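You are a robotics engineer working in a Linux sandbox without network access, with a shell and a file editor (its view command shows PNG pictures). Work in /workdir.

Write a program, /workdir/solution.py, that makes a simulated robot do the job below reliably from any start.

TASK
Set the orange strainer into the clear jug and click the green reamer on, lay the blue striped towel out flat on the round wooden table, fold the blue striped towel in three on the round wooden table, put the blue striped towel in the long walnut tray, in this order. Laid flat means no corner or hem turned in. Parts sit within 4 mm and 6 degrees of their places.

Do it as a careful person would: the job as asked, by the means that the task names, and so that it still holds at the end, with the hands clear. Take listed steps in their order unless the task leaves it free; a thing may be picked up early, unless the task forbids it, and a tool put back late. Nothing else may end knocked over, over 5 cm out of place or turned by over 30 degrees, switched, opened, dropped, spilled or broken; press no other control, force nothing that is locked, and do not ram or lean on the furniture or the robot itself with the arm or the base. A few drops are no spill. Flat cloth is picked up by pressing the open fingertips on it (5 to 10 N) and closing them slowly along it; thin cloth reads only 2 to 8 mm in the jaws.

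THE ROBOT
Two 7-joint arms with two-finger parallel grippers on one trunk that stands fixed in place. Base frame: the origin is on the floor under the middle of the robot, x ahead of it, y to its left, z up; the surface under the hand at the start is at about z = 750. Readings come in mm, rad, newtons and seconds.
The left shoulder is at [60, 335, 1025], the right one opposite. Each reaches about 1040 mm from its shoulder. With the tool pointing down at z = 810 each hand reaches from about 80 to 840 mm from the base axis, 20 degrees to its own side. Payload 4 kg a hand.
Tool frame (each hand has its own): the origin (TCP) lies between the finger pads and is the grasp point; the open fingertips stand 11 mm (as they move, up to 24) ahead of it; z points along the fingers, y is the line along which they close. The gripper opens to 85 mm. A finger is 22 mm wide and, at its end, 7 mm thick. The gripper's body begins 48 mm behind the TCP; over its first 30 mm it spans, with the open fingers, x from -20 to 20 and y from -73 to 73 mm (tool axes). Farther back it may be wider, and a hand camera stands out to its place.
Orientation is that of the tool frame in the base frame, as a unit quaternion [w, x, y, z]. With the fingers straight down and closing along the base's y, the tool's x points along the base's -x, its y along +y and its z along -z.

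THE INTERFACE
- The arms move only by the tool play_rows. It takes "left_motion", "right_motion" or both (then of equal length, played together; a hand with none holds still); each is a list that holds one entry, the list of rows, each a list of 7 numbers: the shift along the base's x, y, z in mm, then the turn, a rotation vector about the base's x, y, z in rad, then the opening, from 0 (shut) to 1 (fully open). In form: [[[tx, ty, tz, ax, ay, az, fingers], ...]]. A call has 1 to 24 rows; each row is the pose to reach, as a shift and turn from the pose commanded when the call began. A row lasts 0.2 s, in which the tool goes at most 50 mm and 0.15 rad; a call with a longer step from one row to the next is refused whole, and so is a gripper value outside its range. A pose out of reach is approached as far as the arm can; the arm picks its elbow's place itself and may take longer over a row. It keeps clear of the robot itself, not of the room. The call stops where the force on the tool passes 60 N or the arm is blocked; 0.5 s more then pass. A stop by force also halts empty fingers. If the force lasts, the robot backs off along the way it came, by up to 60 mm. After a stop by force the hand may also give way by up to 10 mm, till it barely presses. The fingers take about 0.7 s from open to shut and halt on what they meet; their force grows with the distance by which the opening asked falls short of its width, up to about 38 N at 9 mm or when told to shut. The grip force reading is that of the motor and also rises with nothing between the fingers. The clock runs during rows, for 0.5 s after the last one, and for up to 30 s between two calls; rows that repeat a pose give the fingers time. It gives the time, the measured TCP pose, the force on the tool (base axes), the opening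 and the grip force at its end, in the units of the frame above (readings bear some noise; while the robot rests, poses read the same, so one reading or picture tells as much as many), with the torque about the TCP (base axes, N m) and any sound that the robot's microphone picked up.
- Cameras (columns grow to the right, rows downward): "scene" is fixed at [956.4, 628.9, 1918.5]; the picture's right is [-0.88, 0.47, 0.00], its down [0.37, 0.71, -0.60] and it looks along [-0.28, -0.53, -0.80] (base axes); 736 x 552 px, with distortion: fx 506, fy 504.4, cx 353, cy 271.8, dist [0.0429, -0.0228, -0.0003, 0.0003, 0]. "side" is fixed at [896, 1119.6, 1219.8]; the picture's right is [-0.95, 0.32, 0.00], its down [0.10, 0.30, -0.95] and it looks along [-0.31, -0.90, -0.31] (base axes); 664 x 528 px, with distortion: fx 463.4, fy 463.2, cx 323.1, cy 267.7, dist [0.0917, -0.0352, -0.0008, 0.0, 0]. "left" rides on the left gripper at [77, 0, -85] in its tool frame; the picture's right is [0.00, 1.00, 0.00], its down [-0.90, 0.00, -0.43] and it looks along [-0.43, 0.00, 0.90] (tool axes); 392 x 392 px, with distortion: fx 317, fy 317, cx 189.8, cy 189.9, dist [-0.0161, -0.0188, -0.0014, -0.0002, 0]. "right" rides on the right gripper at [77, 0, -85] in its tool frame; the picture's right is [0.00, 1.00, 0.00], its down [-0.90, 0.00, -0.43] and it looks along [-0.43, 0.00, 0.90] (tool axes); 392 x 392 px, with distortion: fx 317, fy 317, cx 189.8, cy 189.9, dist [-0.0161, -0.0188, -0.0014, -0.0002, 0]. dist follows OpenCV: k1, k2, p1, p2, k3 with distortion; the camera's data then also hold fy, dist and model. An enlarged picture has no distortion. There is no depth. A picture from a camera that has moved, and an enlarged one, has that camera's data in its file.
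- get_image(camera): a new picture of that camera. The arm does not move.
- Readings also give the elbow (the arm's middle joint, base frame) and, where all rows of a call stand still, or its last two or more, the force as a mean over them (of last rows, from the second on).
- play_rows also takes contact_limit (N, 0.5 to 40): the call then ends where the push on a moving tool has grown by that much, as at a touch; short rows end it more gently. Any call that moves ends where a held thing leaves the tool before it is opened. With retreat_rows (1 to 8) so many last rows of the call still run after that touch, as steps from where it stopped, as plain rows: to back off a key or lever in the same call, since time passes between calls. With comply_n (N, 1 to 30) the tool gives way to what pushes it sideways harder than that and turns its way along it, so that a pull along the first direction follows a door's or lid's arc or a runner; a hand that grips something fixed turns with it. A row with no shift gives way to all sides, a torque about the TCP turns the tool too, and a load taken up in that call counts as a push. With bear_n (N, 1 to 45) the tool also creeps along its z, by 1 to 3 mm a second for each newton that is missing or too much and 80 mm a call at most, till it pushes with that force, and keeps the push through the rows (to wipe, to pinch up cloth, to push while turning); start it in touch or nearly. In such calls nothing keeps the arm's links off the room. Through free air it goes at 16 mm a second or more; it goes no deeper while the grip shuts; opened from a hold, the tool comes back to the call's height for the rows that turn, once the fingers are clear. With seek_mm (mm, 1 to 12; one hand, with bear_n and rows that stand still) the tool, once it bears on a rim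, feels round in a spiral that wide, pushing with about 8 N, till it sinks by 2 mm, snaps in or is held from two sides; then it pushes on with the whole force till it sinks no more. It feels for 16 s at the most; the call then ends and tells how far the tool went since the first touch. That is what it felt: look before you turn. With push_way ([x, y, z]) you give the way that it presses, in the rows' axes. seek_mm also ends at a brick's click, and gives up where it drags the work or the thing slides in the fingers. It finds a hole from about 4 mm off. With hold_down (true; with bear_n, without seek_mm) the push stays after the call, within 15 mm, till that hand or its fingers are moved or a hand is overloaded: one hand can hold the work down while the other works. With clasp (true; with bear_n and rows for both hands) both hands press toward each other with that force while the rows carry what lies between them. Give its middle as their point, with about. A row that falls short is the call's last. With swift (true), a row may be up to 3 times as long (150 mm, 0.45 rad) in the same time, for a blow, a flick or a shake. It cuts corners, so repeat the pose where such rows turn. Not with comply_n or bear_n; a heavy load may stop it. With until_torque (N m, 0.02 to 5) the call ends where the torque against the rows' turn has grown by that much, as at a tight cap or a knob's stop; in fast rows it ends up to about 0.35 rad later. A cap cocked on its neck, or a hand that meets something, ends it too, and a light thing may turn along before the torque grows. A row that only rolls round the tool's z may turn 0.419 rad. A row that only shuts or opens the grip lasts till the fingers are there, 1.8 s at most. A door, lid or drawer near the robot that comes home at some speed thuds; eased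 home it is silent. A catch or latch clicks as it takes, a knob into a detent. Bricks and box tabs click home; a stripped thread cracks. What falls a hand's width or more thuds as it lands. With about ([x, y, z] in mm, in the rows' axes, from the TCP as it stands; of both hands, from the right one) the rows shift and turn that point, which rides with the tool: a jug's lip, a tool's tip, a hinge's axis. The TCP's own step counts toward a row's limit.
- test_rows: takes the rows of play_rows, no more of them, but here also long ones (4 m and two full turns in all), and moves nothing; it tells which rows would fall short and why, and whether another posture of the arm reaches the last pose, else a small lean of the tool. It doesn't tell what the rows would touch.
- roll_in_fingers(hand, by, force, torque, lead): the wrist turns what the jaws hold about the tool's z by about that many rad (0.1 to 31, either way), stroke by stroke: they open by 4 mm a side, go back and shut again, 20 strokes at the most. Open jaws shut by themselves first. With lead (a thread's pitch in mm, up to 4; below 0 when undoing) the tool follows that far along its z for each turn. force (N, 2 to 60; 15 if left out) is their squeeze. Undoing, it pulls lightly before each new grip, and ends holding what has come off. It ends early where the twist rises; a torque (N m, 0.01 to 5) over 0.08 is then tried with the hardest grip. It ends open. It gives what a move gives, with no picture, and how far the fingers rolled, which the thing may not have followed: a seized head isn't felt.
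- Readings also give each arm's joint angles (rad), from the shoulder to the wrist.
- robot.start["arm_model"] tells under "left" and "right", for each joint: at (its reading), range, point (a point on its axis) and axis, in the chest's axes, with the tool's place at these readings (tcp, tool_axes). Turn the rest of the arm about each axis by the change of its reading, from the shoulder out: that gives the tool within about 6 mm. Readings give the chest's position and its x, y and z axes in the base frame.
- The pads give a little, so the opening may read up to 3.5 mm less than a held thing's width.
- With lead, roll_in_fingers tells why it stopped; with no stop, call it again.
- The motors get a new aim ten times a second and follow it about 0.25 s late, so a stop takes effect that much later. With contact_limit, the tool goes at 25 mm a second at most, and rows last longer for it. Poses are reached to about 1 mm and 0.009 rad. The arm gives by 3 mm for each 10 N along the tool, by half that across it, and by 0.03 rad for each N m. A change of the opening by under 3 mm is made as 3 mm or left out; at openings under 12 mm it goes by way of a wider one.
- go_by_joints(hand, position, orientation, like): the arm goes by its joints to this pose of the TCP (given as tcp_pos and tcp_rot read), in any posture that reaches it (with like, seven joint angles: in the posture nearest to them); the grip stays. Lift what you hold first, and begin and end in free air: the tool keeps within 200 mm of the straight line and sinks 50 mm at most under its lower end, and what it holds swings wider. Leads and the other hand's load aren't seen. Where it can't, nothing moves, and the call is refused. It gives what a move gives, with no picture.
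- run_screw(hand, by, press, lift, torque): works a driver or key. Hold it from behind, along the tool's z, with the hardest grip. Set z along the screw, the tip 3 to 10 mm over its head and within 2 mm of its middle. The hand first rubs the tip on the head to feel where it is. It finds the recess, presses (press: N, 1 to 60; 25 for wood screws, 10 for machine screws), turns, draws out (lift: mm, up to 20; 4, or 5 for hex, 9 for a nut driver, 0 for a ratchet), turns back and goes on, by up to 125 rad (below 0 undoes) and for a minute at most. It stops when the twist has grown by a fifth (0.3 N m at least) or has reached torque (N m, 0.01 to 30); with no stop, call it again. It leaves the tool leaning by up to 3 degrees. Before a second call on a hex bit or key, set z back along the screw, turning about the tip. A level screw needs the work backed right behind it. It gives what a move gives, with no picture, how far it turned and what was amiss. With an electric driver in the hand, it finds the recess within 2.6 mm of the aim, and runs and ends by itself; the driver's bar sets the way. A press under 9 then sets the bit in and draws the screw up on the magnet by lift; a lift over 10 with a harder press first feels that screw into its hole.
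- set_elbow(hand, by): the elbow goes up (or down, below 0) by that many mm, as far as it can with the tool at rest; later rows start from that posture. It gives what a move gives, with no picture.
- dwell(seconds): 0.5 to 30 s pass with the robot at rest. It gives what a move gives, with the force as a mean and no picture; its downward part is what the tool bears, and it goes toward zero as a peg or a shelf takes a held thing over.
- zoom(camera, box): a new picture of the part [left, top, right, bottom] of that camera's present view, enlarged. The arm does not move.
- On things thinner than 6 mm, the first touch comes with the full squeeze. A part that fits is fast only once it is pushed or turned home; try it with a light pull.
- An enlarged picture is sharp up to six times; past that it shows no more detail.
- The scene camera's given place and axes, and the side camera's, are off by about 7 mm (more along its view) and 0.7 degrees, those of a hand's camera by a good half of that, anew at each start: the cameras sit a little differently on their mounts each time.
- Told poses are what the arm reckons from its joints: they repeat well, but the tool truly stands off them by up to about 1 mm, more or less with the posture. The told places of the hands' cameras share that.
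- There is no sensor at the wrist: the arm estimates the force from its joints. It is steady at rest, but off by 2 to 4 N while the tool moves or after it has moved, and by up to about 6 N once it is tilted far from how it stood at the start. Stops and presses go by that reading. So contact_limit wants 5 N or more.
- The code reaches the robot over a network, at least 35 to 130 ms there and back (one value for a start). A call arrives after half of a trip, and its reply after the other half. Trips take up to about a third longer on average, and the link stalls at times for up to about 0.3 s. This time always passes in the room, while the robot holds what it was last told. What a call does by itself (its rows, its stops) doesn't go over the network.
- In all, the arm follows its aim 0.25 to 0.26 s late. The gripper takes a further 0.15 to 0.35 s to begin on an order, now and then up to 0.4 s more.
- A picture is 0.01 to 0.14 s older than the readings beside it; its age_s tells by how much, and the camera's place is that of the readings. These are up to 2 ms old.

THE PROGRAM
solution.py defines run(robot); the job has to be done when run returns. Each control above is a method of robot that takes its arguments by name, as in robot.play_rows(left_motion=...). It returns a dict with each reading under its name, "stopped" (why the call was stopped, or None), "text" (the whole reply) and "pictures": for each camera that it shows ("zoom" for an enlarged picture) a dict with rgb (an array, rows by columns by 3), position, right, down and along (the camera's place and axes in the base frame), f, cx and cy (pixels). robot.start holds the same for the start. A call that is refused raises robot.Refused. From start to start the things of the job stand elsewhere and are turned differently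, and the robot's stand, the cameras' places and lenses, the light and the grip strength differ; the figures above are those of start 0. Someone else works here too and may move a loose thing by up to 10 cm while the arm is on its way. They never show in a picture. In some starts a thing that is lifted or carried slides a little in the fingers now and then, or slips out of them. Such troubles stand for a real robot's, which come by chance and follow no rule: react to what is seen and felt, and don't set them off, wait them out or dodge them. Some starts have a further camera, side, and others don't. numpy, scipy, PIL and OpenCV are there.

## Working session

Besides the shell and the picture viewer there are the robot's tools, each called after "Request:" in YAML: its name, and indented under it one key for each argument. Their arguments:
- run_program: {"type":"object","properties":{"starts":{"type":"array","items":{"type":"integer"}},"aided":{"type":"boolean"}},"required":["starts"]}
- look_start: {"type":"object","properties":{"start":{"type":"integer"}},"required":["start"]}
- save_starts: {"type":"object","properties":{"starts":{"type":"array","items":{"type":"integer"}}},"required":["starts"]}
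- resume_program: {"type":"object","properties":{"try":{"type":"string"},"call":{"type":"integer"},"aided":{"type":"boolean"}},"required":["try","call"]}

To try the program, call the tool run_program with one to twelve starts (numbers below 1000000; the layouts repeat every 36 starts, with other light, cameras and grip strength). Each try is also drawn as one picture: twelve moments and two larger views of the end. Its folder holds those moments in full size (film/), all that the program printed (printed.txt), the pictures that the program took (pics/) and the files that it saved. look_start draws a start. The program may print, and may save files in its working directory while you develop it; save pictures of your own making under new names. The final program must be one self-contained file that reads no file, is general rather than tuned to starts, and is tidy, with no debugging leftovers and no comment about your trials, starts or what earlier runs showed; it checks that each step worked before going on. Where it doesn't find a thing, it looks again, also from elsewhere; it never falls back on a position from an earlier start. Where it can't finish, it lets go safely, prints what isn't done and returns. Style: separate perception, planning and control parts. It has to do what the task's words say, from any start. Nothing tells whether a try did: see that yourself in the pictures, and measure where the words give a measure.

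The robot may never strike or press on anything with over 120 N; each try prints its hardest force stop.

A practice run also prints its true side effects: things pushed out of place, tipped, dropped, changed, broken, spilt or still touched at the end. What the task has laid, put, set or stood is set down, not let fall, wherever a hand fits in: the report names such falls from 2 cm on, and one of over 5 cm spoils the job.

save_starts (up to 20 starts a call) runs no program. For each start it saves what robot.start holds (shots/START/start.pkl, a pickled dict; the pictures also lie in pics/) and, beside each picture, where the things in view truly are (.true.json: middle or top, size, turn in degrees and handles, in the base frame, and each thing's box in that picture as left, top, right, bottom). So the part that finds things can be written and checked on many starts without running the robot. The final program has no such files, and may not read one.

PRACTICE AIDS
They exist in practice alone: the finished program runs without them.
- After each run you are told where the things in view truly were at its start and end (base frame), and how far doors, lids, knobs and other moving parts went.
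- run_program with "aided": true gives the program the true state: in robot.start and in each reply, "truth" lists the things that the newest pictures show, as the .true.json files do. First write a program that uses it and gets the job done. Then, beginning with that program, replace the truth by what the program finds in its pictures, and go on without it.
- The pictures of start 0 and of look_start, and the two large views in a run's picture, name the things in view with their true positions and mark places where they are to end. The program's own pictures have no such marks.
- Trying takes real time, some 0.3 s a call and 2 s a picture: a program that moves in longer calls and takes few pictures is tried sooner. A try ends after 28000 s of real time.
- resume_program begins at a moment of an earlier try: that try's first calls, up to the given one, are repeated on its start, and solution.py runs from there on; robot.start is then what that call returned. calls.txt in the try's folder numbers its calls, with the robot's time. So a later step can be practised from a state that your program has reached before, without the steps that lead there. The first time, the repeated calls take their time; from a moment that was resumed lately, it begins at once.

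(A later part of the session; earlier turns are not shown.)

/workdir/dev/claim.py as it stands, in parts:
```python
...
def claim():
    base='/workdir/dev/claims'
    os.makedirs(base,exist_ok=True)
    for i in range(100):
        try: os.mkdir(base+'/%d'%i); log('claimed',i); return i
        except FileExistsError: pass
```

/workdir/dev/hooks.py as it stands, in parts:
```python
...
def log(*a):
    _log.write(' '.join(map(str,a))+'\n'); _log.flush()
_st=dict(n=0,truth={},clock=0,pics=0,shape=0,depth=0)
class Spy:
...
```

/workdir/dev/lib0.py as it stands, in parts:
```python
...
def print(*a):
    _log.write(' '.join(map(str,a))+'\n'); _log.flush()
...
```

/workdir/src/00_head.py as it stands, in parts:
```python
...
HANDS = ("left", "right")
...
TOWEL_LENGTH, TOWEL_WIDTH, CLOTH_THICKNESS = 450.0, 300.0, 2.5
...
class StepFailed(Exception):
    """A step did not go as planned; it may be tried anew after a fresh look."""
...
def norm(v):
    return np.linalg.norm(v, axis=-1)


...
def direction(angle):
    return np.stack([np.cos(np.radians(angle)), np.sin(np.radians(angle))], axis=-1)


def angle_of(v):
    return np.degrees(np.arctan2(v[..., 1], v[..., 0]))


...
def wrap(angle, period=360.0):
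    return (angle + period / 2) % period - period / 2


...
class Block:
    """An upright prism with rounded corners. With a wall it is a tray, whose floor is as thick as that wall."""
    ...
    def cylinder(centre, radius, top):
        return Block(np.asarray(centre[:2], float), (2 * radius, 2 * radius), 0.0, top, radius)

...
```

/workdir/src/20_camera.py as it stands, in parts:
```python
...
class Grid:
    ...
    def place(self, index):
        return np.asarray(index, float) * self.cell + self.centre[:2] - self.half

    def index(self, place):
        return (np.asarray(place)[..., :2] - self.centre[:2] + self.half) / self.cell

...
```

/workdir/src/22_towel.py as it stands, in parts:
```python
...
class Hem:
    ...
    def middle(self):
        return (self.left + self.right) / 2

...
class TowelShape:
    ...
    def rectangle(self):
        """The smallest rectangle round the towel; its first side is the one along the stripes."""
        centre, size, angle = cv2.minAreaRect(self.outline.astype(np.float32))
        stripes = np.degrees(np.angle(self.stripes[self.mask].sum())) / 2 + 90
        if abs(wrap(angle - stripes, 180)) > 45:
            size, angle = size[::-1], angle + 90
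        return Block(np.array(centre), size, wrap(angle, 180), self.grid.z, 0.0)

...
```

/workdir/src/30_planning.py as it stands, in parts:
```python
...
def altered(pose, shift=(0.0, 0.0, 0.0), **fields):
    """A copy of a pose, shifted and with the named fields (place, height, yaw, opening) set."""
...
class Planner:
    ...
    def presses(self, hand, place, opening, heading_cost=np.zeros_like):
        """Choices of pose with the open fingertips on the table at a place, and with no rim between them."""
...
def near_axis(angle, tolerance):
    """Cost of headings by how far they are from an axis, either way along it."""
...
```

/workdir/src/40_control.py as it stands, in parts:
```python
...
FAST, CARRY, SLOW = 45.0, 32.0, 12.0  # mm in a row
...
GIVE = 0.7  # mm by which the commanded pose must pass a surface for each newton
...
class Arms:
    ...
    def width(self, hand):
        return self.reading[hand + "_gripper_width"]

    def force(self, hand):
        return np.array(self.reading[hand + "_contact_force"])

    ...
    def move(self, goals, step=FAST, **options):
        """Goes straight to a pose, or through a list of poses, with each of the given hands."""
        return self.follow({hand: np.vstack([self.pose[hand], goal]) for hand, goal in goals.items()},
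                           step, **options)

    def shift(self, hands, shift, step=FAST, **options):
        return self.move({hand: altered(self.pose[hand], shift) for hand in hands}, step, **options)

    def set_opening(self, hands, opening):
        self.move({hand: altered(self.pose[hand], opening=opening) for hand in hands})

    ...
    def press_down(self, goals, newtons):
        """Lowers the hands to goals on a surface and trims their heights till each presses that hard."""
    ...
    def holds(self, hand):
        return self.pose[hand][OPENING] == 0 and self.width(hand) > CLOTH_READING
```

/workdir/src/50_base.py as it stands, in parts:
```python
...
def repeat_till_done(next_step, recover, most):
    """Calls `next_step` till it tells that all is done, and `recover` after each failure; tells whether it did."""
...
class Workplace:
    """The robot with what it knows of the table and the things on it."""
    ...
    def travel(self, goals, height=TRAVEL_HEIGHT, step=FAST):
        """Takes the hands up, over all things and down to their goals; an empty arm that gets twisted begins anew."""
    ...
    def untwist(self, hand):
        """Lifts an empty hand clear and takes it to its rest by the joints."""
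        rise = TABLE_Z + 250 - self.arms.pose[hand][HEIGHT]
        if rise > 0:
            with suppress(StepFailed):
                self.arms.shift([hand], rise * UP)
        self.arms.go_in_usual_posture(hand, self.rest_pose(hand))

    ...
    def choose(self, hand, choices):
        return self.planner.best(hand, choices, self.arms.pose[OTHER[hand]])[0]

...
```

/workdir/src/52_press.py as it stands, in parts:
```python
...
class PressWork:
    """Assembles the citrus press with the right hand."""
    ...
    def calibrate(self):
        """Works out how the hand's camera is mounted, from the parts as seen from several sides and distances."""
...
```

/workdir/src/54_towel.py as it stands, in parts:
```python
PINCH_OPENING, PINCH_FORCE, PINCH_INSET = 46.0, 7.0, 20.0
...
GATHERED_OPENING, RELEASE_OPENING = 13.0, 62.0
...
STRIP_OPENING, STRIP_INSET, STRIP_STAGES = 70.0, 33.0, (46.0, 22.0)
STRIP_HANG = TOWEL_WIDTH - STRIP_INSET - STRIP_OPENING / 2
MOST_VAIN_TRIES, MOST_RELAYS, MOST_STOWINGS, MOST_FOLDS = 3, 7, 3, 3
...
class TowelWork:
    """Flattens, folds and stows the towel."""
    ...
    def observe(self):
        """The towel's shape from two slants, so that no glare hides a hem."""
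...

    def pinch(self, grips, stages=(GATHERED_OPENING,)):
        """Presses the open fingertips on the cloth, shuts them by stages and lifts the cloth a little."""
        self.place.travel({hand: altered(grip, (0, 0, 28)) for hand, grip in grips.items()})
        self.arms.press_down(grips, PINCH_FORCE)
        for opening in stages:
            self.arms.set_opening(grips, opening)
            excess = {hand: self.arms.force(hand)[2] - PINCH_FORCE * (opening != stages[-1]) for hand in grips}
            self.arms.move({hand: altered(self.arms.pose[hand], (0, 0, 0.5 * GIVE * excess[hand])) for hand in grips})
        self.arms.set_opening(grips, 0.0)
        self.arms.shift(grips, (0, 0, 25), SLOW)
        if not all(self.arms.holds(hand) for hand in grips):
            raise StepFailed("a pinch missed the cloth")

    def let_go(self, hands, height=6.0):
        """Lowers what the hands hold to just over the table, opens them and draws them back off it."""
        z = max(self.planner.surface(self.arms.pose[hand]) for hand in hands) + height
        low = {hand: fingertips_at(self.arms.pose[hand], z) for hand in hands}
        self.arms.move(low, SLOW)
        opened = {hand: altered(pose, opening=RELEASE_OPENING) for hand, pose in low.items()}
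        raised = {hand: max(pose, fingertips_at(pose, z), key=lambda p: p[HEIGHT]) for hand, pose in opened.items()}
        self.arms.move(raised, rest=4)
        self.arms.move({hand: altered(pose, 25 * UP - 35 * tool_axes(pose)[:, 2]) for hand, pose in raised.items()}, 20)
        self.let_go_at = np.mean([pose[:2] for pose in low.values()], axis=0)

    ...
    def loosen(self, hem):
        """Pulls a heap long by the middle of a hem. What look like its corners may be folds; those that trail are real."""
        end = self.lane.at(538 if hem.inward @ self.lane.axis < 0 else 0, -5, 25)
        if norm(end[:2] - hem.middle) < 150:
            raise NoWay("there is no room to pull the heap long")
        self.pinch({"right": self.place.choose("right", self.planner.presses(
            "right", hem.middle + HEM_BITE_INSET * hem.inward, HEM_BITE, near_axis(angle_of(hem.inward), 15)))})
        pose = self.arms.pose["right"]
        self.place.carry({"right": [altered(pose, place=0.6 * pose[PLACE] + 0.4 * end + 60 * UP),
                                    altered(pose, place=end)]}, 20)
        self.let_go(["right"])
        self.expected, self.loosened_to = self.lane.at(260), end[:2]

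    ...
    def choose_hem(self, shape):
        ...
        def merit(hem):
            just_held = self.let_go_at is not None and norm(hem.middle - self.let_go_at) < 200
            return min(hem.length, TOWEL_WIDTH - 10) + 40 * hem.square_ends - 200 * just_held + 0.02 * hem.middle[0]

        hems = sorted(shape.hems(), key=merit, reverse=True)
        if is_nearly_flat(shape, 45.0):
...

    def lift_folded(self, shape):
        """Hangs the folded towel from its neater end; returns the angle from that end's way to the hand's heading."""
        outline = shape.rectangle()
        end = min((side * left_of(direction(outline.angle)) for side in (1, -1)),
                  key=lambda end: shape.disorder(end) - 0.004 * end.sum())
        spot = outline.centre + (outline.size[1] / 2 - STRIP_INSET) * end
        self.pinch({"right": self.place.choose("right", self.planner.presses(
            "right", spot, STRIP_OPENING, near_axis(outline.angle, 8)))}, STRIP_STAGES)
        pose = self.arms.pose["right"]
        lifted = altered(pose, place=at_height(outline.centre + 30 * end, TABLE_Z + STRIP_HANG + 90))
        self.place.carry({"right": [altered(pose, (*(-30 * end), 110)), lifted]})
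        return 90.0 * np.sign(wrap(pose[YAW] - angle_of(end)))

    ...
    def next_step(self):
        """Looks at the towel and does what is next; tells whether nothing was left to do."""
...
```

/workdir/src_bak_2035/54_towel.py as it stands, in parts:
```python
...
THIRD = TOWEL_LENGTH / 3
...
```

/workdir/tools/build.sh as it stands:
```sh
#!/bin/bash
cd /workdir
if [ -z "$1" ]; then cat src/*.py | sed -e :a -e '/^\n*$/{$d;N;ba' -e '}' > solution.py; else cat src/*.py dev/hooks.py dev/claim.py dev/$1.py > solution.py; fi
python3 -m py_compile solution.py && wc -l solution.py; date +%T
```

View /workdir/view/e.jpg

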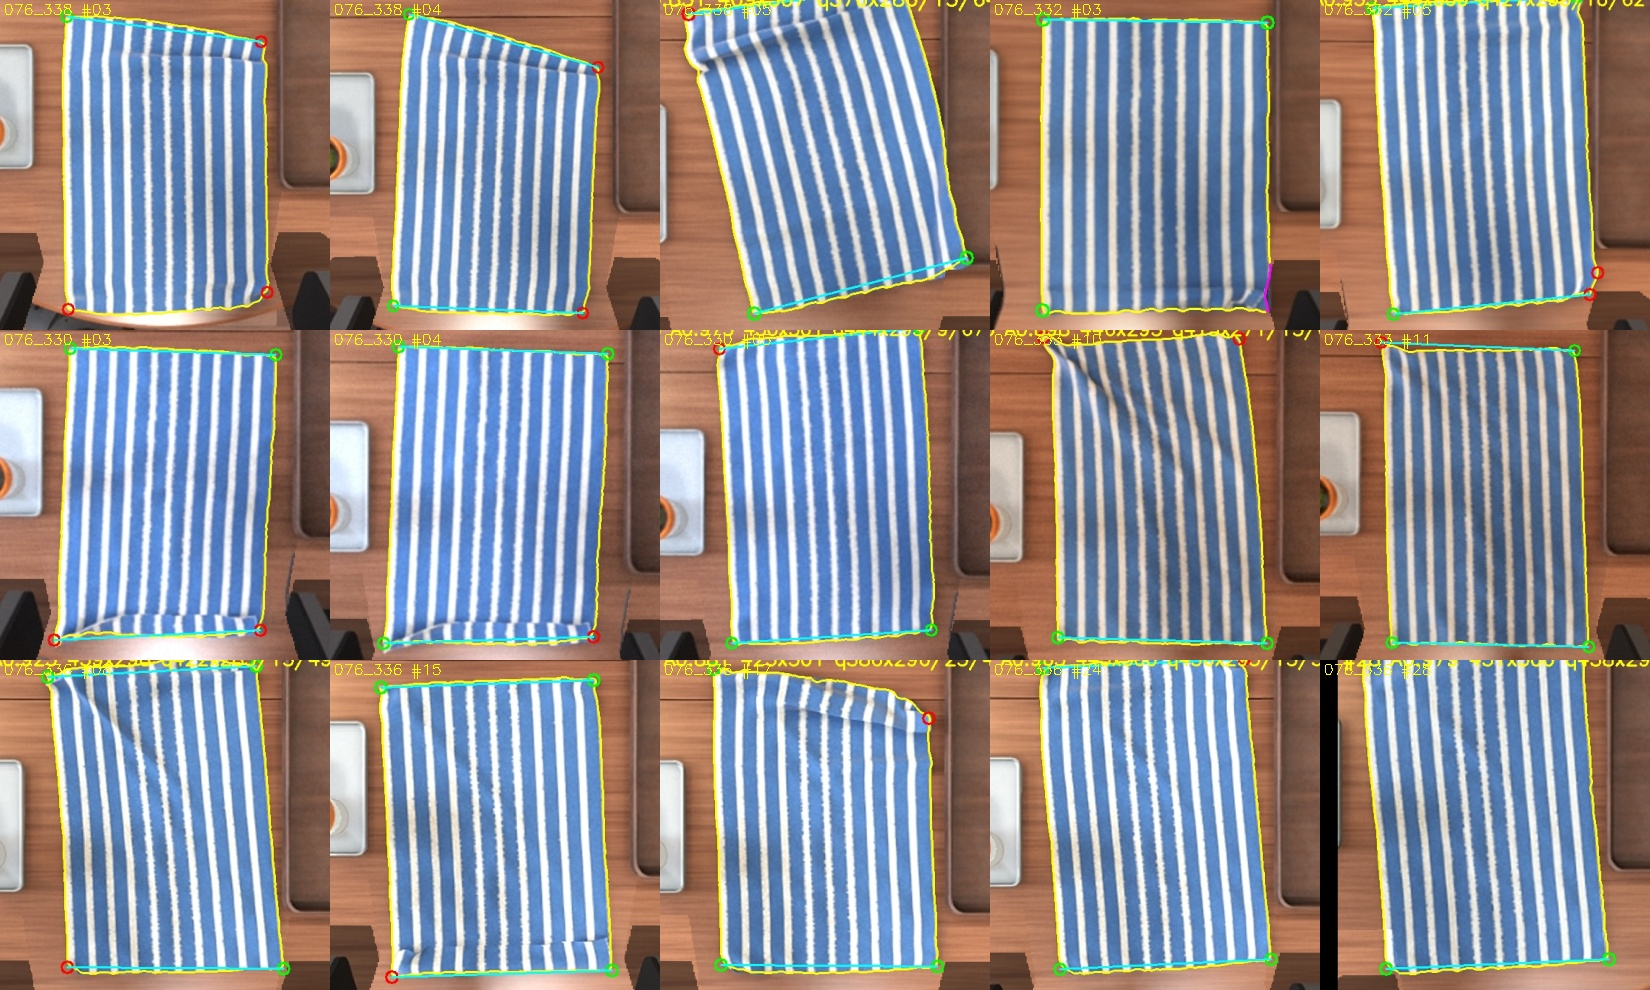

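```bash
cd /workdir && cat > tools/folds.py <<'E'
import sys,glob,re,numpy as np
for d in sorted(sum([glob.glob('/workdir/runs/%s_*'%b) for b in sys.argv[1:]],[])):
    L=open(d+'/log.txt').read().split('\n')
    for i,l in enumerate(L):
        if l.startswith('>> fold'):
            j=next((j for j in range(i,len(L)) if L[j].startswith('## shape')),None)
            if j is None or not L[i-1].startswith('## shape'): continue
            cs=lambda l:np.array(eval(re.search(r'cut \d+ (\[.*?\)\])',l).group(1).replace('(','[').replace(')',']')),dtype=object)[:,0]
            try: a,b=(np.array(list(cs(x))) for x in (L[i-1],L[j]))
            except Exception as e: continue
            k=next((k for k in range(i,j) if L[k].startswith('>> let_go')),j)
            P=lambda l:[np.array(m.split(),float) for m in re.findall(r'\| [lr] \[(.*?)\]',l)]
            W=re.findall(r' w([\d.]+)',L[k-1])
            near=lambda c:np.sort(c[:,0])[:2].mean(); far=lambda c:np.sort(c[:,0])[-2:].mean()
            rows=[P(x) for x in L[i:k] if '| l' in x and '| r' in x]
            print(d.split('/')[-1],L[i-1].split()[4],'->',L[j].split()[4],'near %.0f -> %.0f, far %.0f'%(near(a),near(b)-near(a),far(b)-near(a)),'pinch %.0f end %.0f'%(np.mean([p[0] for p in rows[-3]])-near(a),np.mean([p[0] for p in rows[-1]])-near(a)),W)
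E
python3 tools/folds.py 076 057 075 074 073 072 071 070 | cut -c1-150; grep -A16 ">> fold" runs/076_start336/log.txt | cut -c1-200 | head -20
```

```text
057_start200 451x300 -> 162x304 near 388 -> -12, far 138 pinch 296 end 17 ['2.9', '2.4']
057_start217 452x300 -> 163x305 near 306 -> -11, far 140 pinch 298 end 21 ['2.9', '2.9']
057_start245 445x297 -> 157x302 near 308 -> -12, far 138 pinch 291 end 14 ['2.9', '2.9']
057_start256 448x299 -> 164x303 near 452 -> 2, far 156 pinch 292 end 14 ['3.1', '1.9']
>> fold call 107 t232
>> pinch call 107 t232
    108  238.7 n14 | l [575.  115.2 985.5] F[-2.2 -0.7 -0.3] w67.3 g0 s-12 J32,37 | r [ 532.4 -435.1 1070.7] F[ 0.8  0.6 -0.2] w66.1 g0 s-0 J-12,24
    109  242.2 n14 | l [ 665.6 -241.4  803.9] F[-1.6  0.1 -0.8] w45.2 g0 s-3 J42,71 | r [ 668.1 -508.4  801.6] F[-1.3 -0.4  1.1] w44.8 g0 s8 J-12,57
    110  244.6 n9 | l [ 664.4 -241.8  776.7] F[-1.6  1.6  4.5] w45.2 g0 s-2 J42,73 | r [ 668.5 -508.6  773.3] F[-2.8 -1.3  7.2] w45.2 g1 s7 J-12,59
    111  250.2 n1 | l [ 664.7 -242.4  777.2] F[-1.5  1.3  5.5] w13.3 g0 s-3 J42,73 | r [ 669.1 -509.2  775.8] F[-2.5 -1.5  9.8] w10.6 g2 s7 J-12,59
    112  251.0 n1 | l [ 664.4 -242.   777.3] F[-1.9  1.5  4.4] w13.3 g0 s-2 J42,73 | r [ 668.9 -509.2  775.8] F[-1.5 -1.9  5.9] w10.6 g1 s7 J-12,59
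    113  256.6 n1 | l [ 664.5 -242.1  776.9] F[-1.3  2.5  5. ] w2.7 g4 s-2 J42,73 | r [ 669.2 -508.8  775.6] F[-0.2 -1.6  4.8] w2.7 g5 s7 J-12,59
    114  258.2 n3 | l [ 664.6 -241.5  797.9] F[-2.1  1.4 -0.8] w1.9 g37 s-2 J41,71 | r [ 667.8 -508.4  796.8] F[-3.2  1.1  0.7] w2.7 g5 s7 J-12,57
    115  262.6 n18 | l [ 384.8 -239.8  798.1] F[0.  1.1 0.4] w1.9 g36 s-4 J65,47 | r [ 387.6 -506.   797.3] F[-2.5 -0.9 -1.1] w2.7 g4 s3 J-23,32
>> let_go call 115 t263
    116  263.4 n1 | l [ 385.  -239.3  788.5] F[-0.3  0.3 -1. ] w1.9 g37 s-4 J65,48 | r [ 387.5 -506.2  786.2] F[-2.5 -1.5 -0.6] w2.7 g5 s3 J-23,33
    117  265.5 n5 | l [ 384.8 -239.6  788.8] F[-0.9  1.1 -1.4] w61.9 g0 s-4 J65,48 | r [ 387.7 -506.3  786.5] F[-1.9 -1.  -0.4] w61.9 g0 s4 J-23,33
    118  266.7 n3 | l [ 375.7 -226.2  845.1] F[-0.5  1.  -0.6] w61.9 g0 s-5 J66,41 | r [ 387.9 -506.6  846.1] F[-1.  -1.9  0.9] w61.9 g0 s4 J-21,25
    119  271.5 n13 | l [438.4 125.3 985.9] F[-1.5  1.9 -0.4] w75.2 g0 s-7 J42,20 | r [ 406.2 -437.8 1080.9] F[-0.9 -0.1 -0.9] w74.9 g0 s0 J-15,7
    120  274.5 n12 | l [ 489.5  445.7 1023.9] F[-3.3  0.8 -0.9] w84.0 g0 s-14 J7,21 | r [ 412.8 -377.8 1200.5] F[-1.9 -1.2  2.4] w84.0 g0 s1 J-13,-12
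    122  276.9 n8 | r [ 295.7 -410.  1191.3] F[-2.1 -1.   1.1] w84.0 g0 s-34 J-6,-28Traceback (most recent call last):
  File "/workdir/tools/folds.py", line 16, in <module>
    print(d.split('/')[-1],L[i-1].split()[4],'->',L[j].split()[4],'near %.0f -> %.0f, far %.0f'%(near(a),near(b)-near(a),far(b)-near(a)),'pinch %.0f end %.0f'%(np.mean([p[0] for p in rows[-3]])-near(a),np.mean([p[0] for p in rows[-1]])-near(a)),W)
                                                                                                                                                                                       ~~~~^^^^
IndexError: list index out of range
```

```bash
cd /workdir && sed -i "s/W=re.findall(r' w(\[\\\\d.\]+)',L\[k-1\])/W=re.findall(r' w([\\\\d.]+ g\\\\d+)',L[k-1])/; s/^            print(d.split/            if len(rows)>3: print(d.split/" tools/folds.py && python3 tools/folds.py 076 057 075 074 073 072 071 070 | cut -c1-150; sed -n '105,120p' runs/076_start336/calls.txt | cut -c1-220
```

```text
057_start200 451x300 -> 162x304 near 388 -> -12, far 138 pinch 296 end 17 ['2.9 g5', '2.4 g29']
057_start217 452x300 -> 163x305 near 306 -> -11, far 140 pinch 298 end 21 ['2.9 g4', '2.9 g4']
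057_start245 445x297 -> 157x302 near 308 -> -12, far 138 pinch 291 end 14 ['2.9 g8', '2.9 g6']
057_start256 448x299 -> 164x303 near 452 -> 2, far 156 pinch 292 end 14 ['3.1 g3', '1.9 g28']
057_start295 447x300 -> 155x308 near 404 -> 1, far 147 pinch 292 end 15 ['2.4 g26', '2.8 g4']
057_start311 448x301 -> 150x306 near 454 -> 6, far 148 pinch 298 end 20 ['8.4 g16', '2.9 g3']
071_start0 446x298 -> 157x312 near 396 -> -2, far 146 pinch 291 end 9 ['1.6 g38', '2.9 g3']
071_start1 450x299 -> 163x304 near 283 -> -24, far 127 pinch 294 end 15 ['2.9 g5', '2.3 g38']
071_start1 450x296 -> 158x306 near 304 -> -6, far 142 pinch 297 end 18 ['2.3 g38', '2.3 g38']
071_start12 446x298 -> 154x308 near 382 -> -12, far 138 pinch 288 end 6 ['2.4 g25', '2.8 g3']
071_start13 451x299 -> 146x309 near 462 -> -1, far 136 pinch 295 end 14 ['1.9 g30', '2.7 g8']
071_start13 450x302 -> 158x304 near 494 -> 4, far 150 pinch 293 end 13 ['2.4 g7', '1.9 g30']
071_start16 449x300 -> 151x312 near 372 -> -6, far 136 pinch 291 end 11 ['2.0 g31', '2.8 g5']
071_start2 448x302 -> 159x308 near 416 -> -4, far 144 pinch 296 end 15 ['2.0 g34', '2.4 g34']
071_start24 446x296 -> 155x307 near 456 -> 1, far 148 pinch 292 end 11 ['2.4 g29', '2.8 g3']
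071_start24 447x296 -> 155x308 near 467 -> 2, far 150 pinch 293 end 13 ['2.0 g29', '2.4 g29']
071_start29 452x301 -> 162x306 near 338 -> -16, far 134 pinch 296 end 14 ['2.8 g11', '2.8 g8']
071_start3 448x300 -> 155x313 near 446 -> 0, far 148 pinch 294 end 14 ['2.0 g22', '2.8 g6']
071_start4 451x301 -> 160x302 near 438 -> -9, far 142 pinch 289 end 8 ['2.0 g42', '2.3 g41']
076_start329 449x300 -> 154x305 near 417 -> -9, far 140 pinch 292 end 12 ['2.4 g28', '2.4 g28']
076_start330 450x301 -> 147x304 near 447 -> -6, far 137 pinch 293 end 12 ['2.4 g35', '2.4 g35']
076_start332 448x300 -> 151x307 near 412 -> -2, far 146 pinch 293 end 13 ['2.4 g8', '2.4 g32']
076_start333 448x296 -> 157x295 near 384 -> -11, far 143 pinch 287 end 8 ['1.6 g32', '2.1 g33']
076_start334 450x301 -> 164x304 near 410 -> -20, far 134 pinch 295 end 14 ['2.8 g7', '2.8 g7']
076_start335 450x298 -> 165x302 near 400 -> -22, far 137 pinch 296 end 14 ['2.7 g8', '2.7 g6']
076_start336 446x299 -> 184x302 near 381 -> -44, far 125 pinch 286 end 5 ['1.9 g36', '2.7 g4']
076_start339 447x296 -> 149x302 near 418 -> -3, far 142 pinch 292 end 12 ['2.5 g10', '2.9 g4']
076_start339 445x296 -> 154x304 near 416 -> -3, far 144 pinch 291 end 11 ['2.9 g3', '2.9 g4']
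076_start341 453x301 -> 150x306 near 390 -> -3, far 140 pinch 298 end 17 ['2.1 g42', '2.4 g42']
076_start342 444x298 -> 162x300 near 378 -> -22, far 132 pinch 291 end 9 ['2.3 g4', '2.9 g11']
076_start343 450x298 -> 157x308 near 364 -> 0, far 149 pinch 296 end 15 ['2.7 g6', '2.0 g34']
105 230.6 s get_image
106 232.5 s play_rows
107 232.6 s get_image
108 238.7 s play_rows
109 242.2 s play_rows
110 244.6 s play_rows
111 250.2 s play_rows
112 251.0 s play_rows
113 256.6 s play_rows
114 258.2 s play_rows
115 262.6 s play_rows
116 263.4 s play_rows
117 265.5 s play_rows
118 266.7 s play_rows
119 271.5 s play_rows
120 274.5 s play_rows
```

```bash
cd /workdir && ls dev; grep -n "arc\b\|ARC" dev/*.py | head -20; grep -n "arc = " src_bak_*/5*.py; sed -n '40,80p' dev/t14.py; grep -n -A12 "def truth_into" dev/t12.py
```

```text
claim.py
claims
e1.py
e2.py
e3.py
e4.py
e5.py
e6.py
e7.py
e8.py
full.py
hooks.py
lib0.py
lib4.py
p1.py
p2.py
r1.py
r2.py
r3.py
r4.py
r5.py
r6.py
r7.py
t1.py
t10.py
t11.py
t12.py
t13.py
t14.py
t2.py
t3.py
t4.py
t5.py
t6.py
t7.py
t8.py
t9.py
src_bak_0135/54_towel.py:345:        arc = [(60, 52), (150, 82), (230, 42), (2 * THIRD - 20, 0)]
src_bak_0335/54_towel.py:354:        arc = [(60, 52), (150, 82), (230, 42), (2 * THIRD - 20, 0)]
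src_bak_0500/54_towel.py:351:        arc = [(60, 52), (150, 82), (230, 42), (2 * THIRD - 20, 0)]
src_bak_1815/54_towel.py:229:        arc = [(0.15, 62), (0.35, 88), (0.55, 90), (0.8, 65), (1.0, height + 8)]
src_bak_1915/54_towel.py:272:        arc = [(60, 80), (150, 110), (230, 70), (2 * THIRD - PINCH_OPENING / 2, 28)]
src_bak_2035/54_towel.py:292:        arc = [(60, 80), (150, 110), (230, 70), (2 * THIRD - 23, 28)]
src_bak_2325/54_towel.py:310:        arc = [(60, 80), (150, 110), (230, 70), (2 * THIRD - 23, 28)]
    truth_into(w)
    tw=TowelWork(w); log('lane',tw.lane.origin-w.table_centre,tw.lane.angle)
    def step():
        shape=tw.observe(); tw.expected=tw.lane.at(200)
        if _st['clock']>150 or N[0]: log('STOP'); return True
        tw.touch_ups=[]; tw.flatten_once(shape); return False
    repeat_till_done(step,tw.put_down_what_is_held,60); log('DONE',tw.done,_st['clock'])
def truth_into(w):
    T=_st['truth']; C=np.array(T['round wooden table']['top'])[:2]; w.table_centre=C
    keep={'walnut tray':Block(C+[-112,-275],(370.,220.),0,775,wall=5),'press tray':Block(C+[-177,280],(180.,180.),0,762,wall=4),
        'jug':Block.cylinder(C+[-217,240],32,830),'reamer':Block.cylinder(C+[-217,240],15,860)}
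    w.planner.obstacles=dict(keep); PressWork(w).calibrate(); w.planner.obstacles=keep
    return w
60:def truth_into(w):
61-    T=_st['truth']; C=np.array(T['round wooden table']['top'])[:2]; w.table_centre=C
62-    keep={'walnut tray':Block(C+[-112,-275],(370.,220.),0,775,wall=5),'press tray':Block(C+[-177,280],(180.,180.),0,762,wall=4),
63-        'jug':Block.cylinder(C+[-217,240],32,830),'reamer':Block.cylinder(C+[-217,240],15,860)}
64-    w.planner.obstacles=dict(keep); PressWork(w).calibrate(); w.planner.obstacles=keep
65-    return w
```

```bash
cd /workdir && python3 - <<'E'
p='src/54_towel.py'; s=open(p).read()
old=s[s.index('    def pinch(self, grips, stages'):s.index('    def let_go(self')]
new='''    def press_on(self, grips):
        self.place.travel({hand: altered(grip, (0, 0, 28)) for hand, grip in grips.items()})
        self.arms.press_down(grips, PINCH_FORCE)

    def work_fingers(self, hands, openings):
        """Takes fingers that press on the cloth through openings; they keep up the press, but ease it before they shut."""
        for opening, following in zip(openings, openings[1:]):
            self.arms.set_opening(hands, opening)
            excess = {hand: self.arms.force(hand)[2] - PINCH_FORCE * (following > 0) for hand in hands}
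            self.arms.move({hand: altered(self.arms.pose[hand], (0, 0, 0.5 * GIVE * excess[hand])) for hand in hands})
        self.arms.set_opening(hands, openings[-1])

    def lift_pinch(self, hands):
        self.arms.shift(hands, (0, 0, 25), SLOW)
        if not all(self.arms.holds(hand) for hand in hands):
            raise StepFailed("a pinch missed the cloth")

    def pinch(self, grips):
        """Presses the open fingertips on the cloth, shuts them along it and lifts the cloth a little."""
        self.press_on(grips)
        self.work_fingers(grips, (GATHERED_OPENING, 0.0))
        self.lift_pinch(grips)

'''
s=s.replace(old,new)
s=s.replace('''    def lift_folded(self, shape):''','''    def pinch_layers(self, spot, angle):
        """Pinches the three layers of the folded towel, closing along an angle.

        Jaws that read too little lack a layer, and those that read too much are propped open and would lose one.
        Then they spread the pleat out again and try beside it.
        """
        for offset in STRIP_OFFSETS:
            self.press_on({"right": self.place.choose("right", self.planner.presses(
                "right", spot + offset * direction(angle), STRIP_OPENING, near_axis(angle + 90, 8)))})
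            self.work_fingers(["right"], (*STRIP_STAGES, 0.0))
            if STRIP_READINGS[0] < self.arms.width("right") < STRIP_READINGS[1] or offset == STRIP_OFFSETS[-1]:
                return self.lift_pinch(["right"])
            self.work_fingers(["right"], (*STRIP_STAGES[::-1], STRIP_OPENING))

    def lift_folded(self, shape):''')
s=s.replace('''        self.pinch({"right": self.place.choose("right", self.planner.presses(
            "right", spot, STRIP_OPENING, near_axis(outline.angle, 8)))}, STRIP_STAGES)
''','''        self.pinch_layers(spot, outline.angle)
''')
s=s.replace('''STRIP_HANG =''','''STRIP_OFFSETS, STRIP_READINGS = (0.0, 6.0, -6.0, 12.0), (3.7, 7.8)
STRIP_HANG =''')
s=s.replace('''            just_held = self.let_go_at is not None and norm(hem.middle - self.let_go_at) < 200
            return min(hem.length, TOWEL_WIDTH - 10) + 40 * hem.square_ends - 200 * just_held + 0.02 * hem.middle[0]
''','''            just_held = self.let_go_at is not None and norm(hem.middle - self.let_go_at) < 200
            skew = abs(wrap(angle_of(hem.right - hem.left) + 90 - shape.rectangle().angle, 180))
            return min(hem.length, TOWEL_WIDTH - 10) + 20 * hem.square_ends - 12 * max(skew, 4) - 60 * just_held
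''')
open(p,'w').write(s)
E
grep -n "def tool_axes" -A6 src/30_planning.py; grep -n "near_axis(outline.angle, 8)" src_bak_0500/54_towel.py
```

```text
27:def tool_axes(poses):
28-    """Rotation matrices of poses; their columns are the tool's x, y and z."""
29-    yaw, zero = poses[..., YAW], np.zeros(poses.shape[:-1])
30-    lean = Rotation.from_rotvec(np.radians(np.stack([poses[..., 5], -poses[..., 4], zero], axis=-1)))
31-    turn = Rotation.from_rotvec(np.radians(np.stack([zero, zero, yaw], axis=-1)))
32-    return (lean * turn).as_matrix() * vec(1, -1, -1)
33-
363:            "right", spot, STRIP_OPENING, near_axis(outline.angle, 8)))}, STRIP_STAGES)
```

```bash
cd /workdir && python3 - <<'E'
p='src/54_towel.py'; s=open(p).read()
s=s.replace('''    def pinch_layers(self, spot, angle):
        """Pinches the three layers of the folded towel, closing along an angle.
''','''    def pinch_layers(self, spot, end):
        """Pinches the three layers of the folded towel across the end that lies a given way.
''')
s=s.replace('''"right", spot + offset * direction(angle), STRIP_OPENING, near_axis(angle + 90, 8)))})''','''"right", spot - offset * end, STRIP_OPENING, near_axis(angle_of(end) + 90, 8)))})''')
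s=s.replace('''        self.pinch_layers(spot, outline.angle)
''','''        self.pinch_layers(spot, end)
''')
s=s.replace("arc = [(60, 52), (150, 82), (230, 42), (2 * THIRD - 20, 0)]","arc = [(55, 70), (150, 110), (235, 58), (2 * THIRD - 18, 0)]")
open(p,'w').write(s)
E
cat > dev/t15.py <<'E'
def truth_into(w):
    T=_st['truth']; C=np.array(T['round wooden table']['top'])[:2]; w.table_centre=C
    keep={'walnut tray':Block(C+[-112,-275],(370.,220.),0,775,wall=5),'press tray':Block(C+[-177,280],(180.,180.),0,762,wall=4),
        'jug':Block.cylinder(C+[-217,240],32,830),'reamer':Block.cylinder(C+[-217,240],15,860)}
    w.planner.obstacles=dict(keep); PressWork(w).calibrate(); w.planner.obstacles=keep
    return w
def pinch_layers(self, spot, end):
    offs=[[0,0,6,12,-6,0],[0,0,12,6,-6,6],[0,0,-6,6,12,12]][V%3]; ws=[]
    for i,offset in enumerate(offs):
        self.press_on({"right": self.place.choose("right", self.planner.presses(
            "right", spot - offset * end, STRIP_OPENING, near_axis(angle_of(end) + 90, 8)))})
        self.work_fingers(["right"], (*STRIP_STAGES, 0.0)); ws.append('%d:%.1f'%(offset,self.arms.width('right')))
        if i==len(offs)-1: log('WIDTHS',*ws); return self.lift_pinch(["right"])
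        self.work_fingers(["right"], (*STRIP_STAGES[::-1], STRIP_OPENING))
        if i in (0,4): self.observe()
TowelWork.pinch_layers=pinch_layers
def run(robot):
    global V
    robot=Spy(robot); V=claim(); log('Variant',V%3)
    w=Workplace(robot)
    for h in HANDS: w.untwist(h)
    truth_into(w)
    tw=TowelWork(w); log('lane',tw.lane.origin-w.table_centre,tw.lane.angle)
    def step():
        if tw.stowings or _st['clock']>330 and not tw.done: tw.observe(); log('STOP'); return True
        return tw.next_step()
    repeat_till_done(step,tw.put_down_what_is_held,60); log('DONE',tw.done,_st['clock'])
E
rm -rf dev/claims; tools/build.sh t15
```

```text
2115 solution.py
05:00:46
```

Request:
run_program:
  starts: [0,1,2,3,4,7,12,13,16,24,29,35]
  aided: true

```text
start 0: the program ran to its end; ended at 379 s after 177 calls; force stops 0; side effects: none; picture: runs/077_start0/film.png
truly, at the start (base frame, mm): press jug middle [566.0, -41.0, 784.0], turned -90.0 degrees; press strainer middle [651.0, -41.0, 767.0], turned -90.0 degrees; reamer middle [606.0, 44.0, 776.0], turned -90.0 degrees; blue striped towel middle [536.0, -268.0, 770.0], its own corners [[426.0, -225.0, 756.0], [435.0, -333.0, 753.0], [564.0, -295.0, 780.0], [633.0, -205.0, 751.0]], 24% lying open; round wooden table top [783.0, -281.0, 750.0], turned -90.0 degrees; long walnut tray inside top [671.0, -556.0, 755.0], turned -90.0 degrees; press tray middle [606.0, -1.0, 756.0], turned -90.0 degrees
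truly, at the end (base frame, mm): press jug middle [566.0, -41.0, 784.0], turned -90.0 degrees; press strainer middle [651.0, -41.0, 767.0], turned -90.0 degrees; reamer middle [606.0, 44.0, 776.0], turned -90.0 degrees; blue striped towel middle [609.0, -580.0, 769.0], its own corners [[575.0, -524.0, 759.0], [524.0, -691.0, 756.0], [588.0, -646.0, 772.0], [697.0, -496.0, 756.0]], 25% lying open; round wooden table top [783.0, -281.0, 750.0], turned -90.0 degrees; long walnut tray inside top [671.0, -556.0, 755.0], turned -90.0 degrees

start 1: the program ran to its end; ended at 382 s after 180 calls; force stops 0; side effects: none; picture: runs/077_start1/film.png
truly, at the start (base frame, mm): press jug middle [516.0, 59.0, 784.0], turned -90.0 degrees; press strainer middle [601.0, 59.0, 767.0], turned -90.0 degrees; reamer middle [556.0, 144.0, 776.0], turned -90.0 degrees; blue striped towel middle [486.0, -168.0, 770.0], its own corners [[376.0, -125.0, 756.0], [385.0, -233.0, 753.0], [514.0, -195.0, 780.0], [583.0, -105.0, 751.0]], 24% lying open; round wooden table top [733.0, -181.0, 750.0], turned -90.0 degrees; long walnut tray inside top [621.0, -456.0, 755.0], turned -90.0 degrees; press tray middle [556.0, 99.0, 756.0], turned -90.0 degrees; long walnut tray middle [621.0, -456.0, 762.0], turned -90.0 degrees
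truly, at the end (base frame, mm): press jug middle [516.0, 59.0, 784.0], turned -90.0 degrees; press strainer middle [601.0, 59.0, 767.0], turned -90.0 degrees; reamer middle [556.0, 144.0, 776.0], turned -90.0 degrees; blue striped towel middle [620.0, -365.0, 771.0], its own corners [[654.0, -313.0, 771.0], [496.0, -335.0, 763.0], [520.0, -428.0, 768.0], [731.0, -393.0, 759.0]], 21% lying open; round wooden table top [733.0, -181.0, 750.0], turned -90.0 degrees; long walnut tray inside top [621.0, -456.0, 755.0], turned -90.0 degrees; press tray middle [556.0, 99.0, 756.0], turned -90.0 degrees

start 2: the program ran to its end; ended at 475 s after 213 calls; force stops 0; side effects: none; picture: runs/077_start2/film.png
truly, at the start (base frame, mm): press jug middle [616.0, -41.0, 784.0], turned -90.0 degrees; press strainer middle [701.0, -41.0, 767.0], turned -90.0 degrees; reamer middle [656.0, 44.0, 776.0], turned -90.0 degrees; blue striped towel middle [586.0, -268.0, 770.0], its own corners [[476.0, -225.0, 756.0], [485.0, -333.0, 753.0], [614.0, -295.0, 780.0], [683.0, -205.0, 751.0]], 24% lying open; round wooden table top [833.0, -281.0, 750.0], turned -90.0 degrees; long walnut tray inside top [721.0, -556.0, 755.0], turned -90.0 degrees; press tray middle [656.0, -1.0, 756.0], turned -90.0 degrees
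truly, at the end (base frame, mm): press jug middle [616.0, -41.0, 784.0], turned -90.0 degrees; press strainer middle [701.0, -41.0, 767.0], turned -90.0 degrees; reamer middle [656.0, 44.0, 776.0], turned -90.0 degrees; blue striped towel middle [710.0, -601.0, 766.0], its own corners [[573.0, -602.0, 756.0], [721.0, -679.0, 774.0], [842.0, -616.0, 758.0], [625.0, -501.0, 759.0]], 24% lying open; round wooden table top [833.0, -281.0, 750.0], turned -90.0 degrees; long walnut tray inside top [721.0, -556.0, 755.0], turned -90.0 degrees

start 3: the program ran to its end; ended at 372 s after 173 calls; force stops 0; side effects: none; picture: runs/077_start3/film.png
truly, at the start (base frame, mm): press jug middle [616.0, -91.0, 784.0], turned -90.0 degrees; press strainer middle [701.0, -91.0, 767.0], turned -90.0 degrees; reamer middle [656.0, -6.0, 776.0], turned -90.0 degrees; blue striped towel middle [586.0, -318.0, 770.0], its own corners [[476.0, -275.0, 756.0], [485.0, -383.0, 753.0], [614.0, -345.0, 780.0], [683.0, -255.0, 751.0]], 24% lying open; round wooden table top [833.0, -331.0, 750.0], turned -90.0 degrees; long walnut tray inside top [721.0, -606.0, 755.0], turned -90.0 degrees; press tray middle [656.0, -51.0, 756.0], turned -90.0 degrees
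truly, at the end (base frame, mm): press jug middle [616.0, -91.0, 784.0], turned -90.0 degrees; press strainer middle [701.0, -91.0, 767.0], turned -90.0 degrees; reamer middle [656.0, -6.0, 776.0], turned -90.0 degrees; blue striped towel middle [783.0, -719.0, 771.0], its own corners [[844.0, -683.0, 756.0], [715.0, -642.0, 756.0], [658.0, -746.0, 758.0], [833.0, -778.0, 751.0]], 22% lying open; round wooden table top [833.0, -331.0, 750.0], turned -90.0 degrees; long walnut tray inside top [721.0, -607.0, 755.0], turned -90.0 degrees

start 4: the program ran to its end; ended at 399 s after 183 calls; force stops 0; side effects: none; picture: runs/077_start4/film.png
truly, at the start (base frame, mm): press jug middle [666.0, 9.0, 784.0], turned -90.0 degrees; press strainer middle [751.0, 9.0, 767.0], turned -90.0 degrees; reamer middle [706.0, 94.0, 776.0], turned -90.0 degrees; blue striped towel middle [636.0, -218.0, 770.0], its own corners [[526.0, -175.0, 756.0], [535.0, -283.0, 753.0], [664.0, -245.0, 780.0], [733.0, -155.0, 751.0]], 24% lying open; round wooden table top [883.0, -231.0, 750.0], turned -90.0 degrees; long walnut tray inside top [771.0, -506.0, 755.0], turned -90.0 degrees; press tray middle [706.0, 49.0, 756.0], turned -90.0 degrees
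truly, at the end (base frame, mm): press jug middle [666.0, 9.0, 784.0], turned -90.0 degrees; press strainer middle [751.0, 9.0, 767.0], turned -90.0 degrees; reamer middle [706.0, 94.0, 776.0], turned -90.0 degrees; blue striped towel middle [824.0, -498.0, 766.0], its own corners [[699.0, -544.0, 756.0], [878.0, -538.0, 756.0], [919.0, -453.0, 756.0], [763.0, -432.0, 764.0]], 26% lying open; round wooden table top [883.0, -231.0, 750.0], turned -90.0 degrees; long walnut tray inside top [771.0, -506.0, 755.0], turned -90.0 degrees

start 7: the program ran to its end; ended at 386 s after 185 calls; force stops 0; side effects: none; picture: runs/077_start7/film.png
truly, at the start (base frame, mm): press jug middle [566.0, 9.0, 784.0], turned -90.0 degrees; press strainer middle [651.0, 9.0, 767.0], turned -90.0 degrees; reamer middle [606.0, 94.0, 776.0], turned -90.0 degrees; blue striped towel middle [536.0, -218.0, 770.0], its own corners [[426.0, -175.0, 756.0], [435.0, -283.0, 753.0], [564.0, -245.0, 780.0], [633.0, -155.0, 751.0]], 24% lying open; round wooden table top [783.0, -231.0, 750.0], turned -90.0 degrees; long walnut tray inside top [671.0, -506.0, 755.0], turned -90.0 degrees; press tray middle [606.0, 49.0, 756.0], turned -90.0 degrees
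truly, at the end (base frame, mm): press jug middle [566.0, 9.0, 784.0], turned -90.0 degrees; press strainer middle [651.0, 9.0, 767.0], turned -90.0 degrees; reamer middle [606.0, 94.0, 776.0], turned -90.0 degrees; blue striped towel middle [733.0, -515.0, 763.0], its own corners [[800.0, -432.0, 760.0], [625.0, -520.0, 756.0], [626.0, -589.0, 773.0], [818.0, -554.0, 760.0]], 27% lying open; round wooden table top [783.0, -231.0, 750.0], turned -90.0 degrees; long walnut tray inside top [671.0, -506.0, 755.0], turned -90.0 degrees

start 12: the program ran to its end; ended at 377 s after 177 calls; force stops 0; side effects: none; picture: runs/077_start12/film.png
truly, at the start (base frame, mm): press jug middle [616.0, -141.0, 784.0], turned -90.0 degrees; press strainer middle [701.0, -141.0, 767.0], turned -90.0 degrees; reamer middle [656.0, -56.0, 776.0], turned -90.0 degrees; blue striped towel middle [586.0, -368.0, 770.0], its own corners [[476.0, -325.0, 756.0], [485.0, -433.0, 753.0], [614.0, -395.0, 780.0], [683.0, -305.0, 751.0]], 24% lying open; round wooden table top [833.0, -381.0, 750.0], turned -90.0 degrees; long walnut tray inside top [721.0, -656.0, 755.0], turned -90.0 degrees; press tray middle [656.0, -101.0, 756.0], turned -90.0 degrees
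truly, at the end (base frame, mm): press jug middle [616.0, -141.0, 784.0], turned -90.0 degrees; press strainer middle [701.0, -141.0, 767.0], turned -90.0 degrees; reamer middle [656.0, -56.0, 776.0], turned -90.0 degrees; blue striped towel middle [772.0, -667.0, 767.0], its own corners [[796.0, -596.0, 774.0], [682.0, -621.0, 756.0], [687.0, -738.0, 758.0], [830.0, -701.0, 787.0]], 18% lying open; round wooden table top [833.0, -381.0, 750.0], turned -90.0 degrees; long walnut tray inside top [722.0, -656.0, 755.0], turned -90.0 degrees; checked napkin middle [348.0, 536.0, 619.0], its own corners [[449.0, 600.0, 601.0], [445.0, 515.0, 601.0], [367.0, 398.0, 601.0], [273.0, 579.0, 605.0]], 29% lying open

start 13: the program ran to its end; ended at 395 s after 180 calls; force stops 0; side effects: none; picture: runs/077_start13/film.png
truly, at the start (base frame, mm): press jug middle [666.0, 9.0, 784.0], turned -90.0 degrees; press strainer middle [751.0, 9.0, 767.0], turned -90.0 degrees; reamer middle [706.0, 94.0, 776.0], turned -90.0 degrees; blue striped towel middle [636.0, -218.0, 770.0], its own corners [[526.0, -175.0, 756.0], [535.0, -283.0, 753.0], [664.0, -245.0, 780.0], [733.0, -155.0, 751.0]], 24% lying open; round wooden table top [883.0, -231.0, 750.0], turned -90.0 degrees; long walnut tray inside top [771.0, -506.0, 755.0], turned -90.0 degrees
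truly, at the end (base frame, mm): press jug middle [666.0, 9.0, 784.0], turned -90.0 degrees; press strainer middle [751.0, 9.0, 767.0], turned -90.0 degrees; reamer middle [706.0, 94.0, 776.0], turned -90.0 degrees; blue striped towel middle [769.0, -512.0, 764.0], its own corners [[834.0, -454.0, 762.0], [630.0, -447.0, 759.0], [664.0, -573.0, 776.0], [898.0, -543.0, 756.0]], 27% lying open; round wooden table top [883.0, -231.0, 750.0], turned -90.0 degrees; long walnut tray inside top [771.0, -506.0, 755.0], turned -90.0 degrees

start 16: the program ran to its end; ended at 374 s after 173 calls; force stops 0; side effects: none; picture: runs/077_start16/film.png
truly, at the start (base frame, mm): press jug middle [616.0, -141.0, 784.0], turned -90.0 degrees; press strainer middle [701.0, -141.0, 767.0], turned -90.0 degrees; reamer middle [656.0, -56.0, 776.0], turned -90.0 degrees; blue striped towel middle [586.0, -368.0, 770.0], its own corners [[476.0, -325.0, 756.0], [485.0, -433.0, 753.0], [614.0, -395.0, 780.0], [683.0, -305.0, 751.0]], 24% lying open; round wooden table top [833.0, -381.0, 750.0], turned -90.0 degrees; long walnut tray inside top [721.0, -656.0, 755.0], turned -90.0 degrees; press tray middle [656.0, -101.0, 756.0], turned -90.0 degrees
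truly, at the end (base frame, mm): press jug middle [616.0, -141.0, 784.0], turned -90.0 degrees; press strainer middle [717.0, -149.0, 767.0], turned -71.0 degrees; reamer middle [656.0, -56.0, 776.0], turned -90.0 degrees; blue striped towel middle [725.0, -353.0, 769.0], its own corners [[631.0, -370.0, 752.0], [694.0, -378.0, 754.0], [736.0, -441.0, 751.0], [764.0, -322.0, 754.0]], 15% lying open; round wooden table top [833.0, -381.0, 750.0], turned -90.0 degrees; long walnut tray inside top [721.0, -656.0, 755.0], turned -90.0 degrees; checked napkin middle [348.0, 536.0, 619.0], its own corners [[449.0, 600.0, 601.0], [445.0, 515.0, 601.0], [367.0, 398.0, 601.0], [273.0, 579.0, 605.0]], 29% lying open
Trying anew: the right hand finds no way to [ 675. -556.  785.]

start 24: the program ran to its end; ended at 386 s after 176 calls; force stops 0; side effects: none; picture: runs/077_start24/film.png
truly, at the start (base frame, mm): press jug middle [666.0, 59.0, 784.0], turned -90.0 degrees; press strainer middle [751.0, 59.0, 767.0], turned -90.0 degrees; reamer middle [706.0, 144.0, 776.0], turned -90.0 degrees; blue striped towel middle [636.0, -168.0, 770.0], its own corners [[526.0, -125.0, 756.0], [535.0, -233.0, 753.0], [664.0, -195.0, 780.0], [733.0, -105.0, 751.0]], 24% lying open; round wooden table top [883.0, -181.0, 750.0], turned -90.0 degrees; long walnut tray inside top [771.0, -456.0, 755.0], turned -90.0 degrees; press tray middle [706.0, 99.0, 756.0], turned -90.0 degrees
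truly, at the end (base frame, mm): press jug middle [666.0, 59.0, 784.0], turned -90.0 degrees; press strainer middle [751.0, 59.0, 767.0], turned -90.0 degrees; reamer middle [706.0, 144.0, 776.0], turned -90.0 degrees; blue striped towel middle [818.0, -464.0, 765.0], its own corners [[873.0, -396.0, 756.0], [718.0, -435.0, 756.0], [711.0, -530.0, 769.0], [920.0, -520.0, 757.0]], 25% lying open; round wooden table top [883.0, -181.0, 750.0], turned -90.0 degrees; long walnut tray inside top [771.0, -456.0, 755.0], turned -90.0 degrees

start 29: the program ran to its end; ended at 470 s after 220 calls; force stops 0; side effects: none; picture: runs/077_start29/film.png
truly, at the start (base frame, mm): press jug middle [516.0, 9.0, 784.0], turned -90.0 degrees; press strainer middle [601.0, 9.0, 767.0], turned -90.0 degrees; reamer middle [556.0, 94.0, 776.0], turned -90.0 degrees; blue striped towel middle [486.0, -218.0, 770.0], its own corners [[376.0, -175.0, 756.0], [385.0, -283.0, 753.0], [514.0, -245.0, 780.0], [583.0, -155.0, 751.0]], 24% lying open; round wooden table top [733.0, -231.0, 750.0], turned -90.0 degrees; long walnut tray inside top [621.0, -506.0, 755.0], turned -90.0 degrees; press tray middle [556.0, 49.0, 756.0], turned -90.0 degrees; long walnut tray middle [621.0, -506.0, 762.0], turned -90.0 degrees
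truly, at the end (base frame, mm): press jug middle [516.0, 9.0, 784.0], turned -90.0 degrees; press strainer middle [601.0, 9.0, 767.0], turned -90.0 degrees; reamer middle [556.0, 94.0, 776.0], turned -90.0 degrees; blue striped towel middle [689.0, -504.0, 768.0], its own corners [[726.0, -440.0, 756.0], [583.0, -448.0, 756.0], [575.0, -498.0, 771.0], [742.0, -543.0, 756.0]], 22% lying open; round wooden table top [733.0, -231.0, 750.0], turned -90.0 degrees; long walnut tray inside top [621.0, -506.0, 755.0], turned -90.0 degrees

start 35: the program ran to its end; ended at 343 s after 168 calls; force stops 0; side effects: none; picture: runs/077_start35/film.png
truly, at the start (base frame, mm): press jug middle [616.0, -141.0, 784.0], turned -90.0 degrees; press strainer middle [701.0, -141.0, 767.0], turned -90.0 degrees; reamer middle [656.0, -56.0, 776.0], turned -90.0 degrees; blue striped towel middle [586.0, -368.0, 770.0], its own corners [[476.0, -325.0, 756.0], [485.0, -433.0, 753.0], [614.0, -395.0, 780.0], [683.0, -305.0, 751.0]], 24% lying open; round wooden table top [833.0, -381.0, 750.0], turned -90.0 degrees; long walnut tray inside top [721.0, -656.0, 755.0], turned -90.0 degrees; press tray middle [656.0, -101.0, 756.0], turned -90.0 degrees
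truly, at the end (base frame, mm): press jug middle [616.0, -141.0, 784.0], turned -90.0 degrees; press strainer middle [701.0, -141.0, 767.0], turned -90.0 degrees; reamer middle [656.0, -56.0, 776.0], turned -90.0 degrees; blue striped towel middle [822.0, -659.0, 766.0], its own corners [[683.0, -707.0, 756.0], [903.0, -708.0, 758.0], [941.0, -608.0, 781.0], [704.0, -604.0, 760.0]], 29% lying open; round wooden table top [833.0, -381.0, 750.0], turned -90.0 degrees; long walnut tray inside top [728.0, -655.0, 755.0], turned -90.0 degrees; checked napkin middle [348.0, 536.0, 619.0], its own corners [[449.0, 600.0, 601.0], [445.0, 515.0, 601.0], [367.0, 398.0, 601.0], [273.0, 579.0, 605.0]], 29% lying open
```

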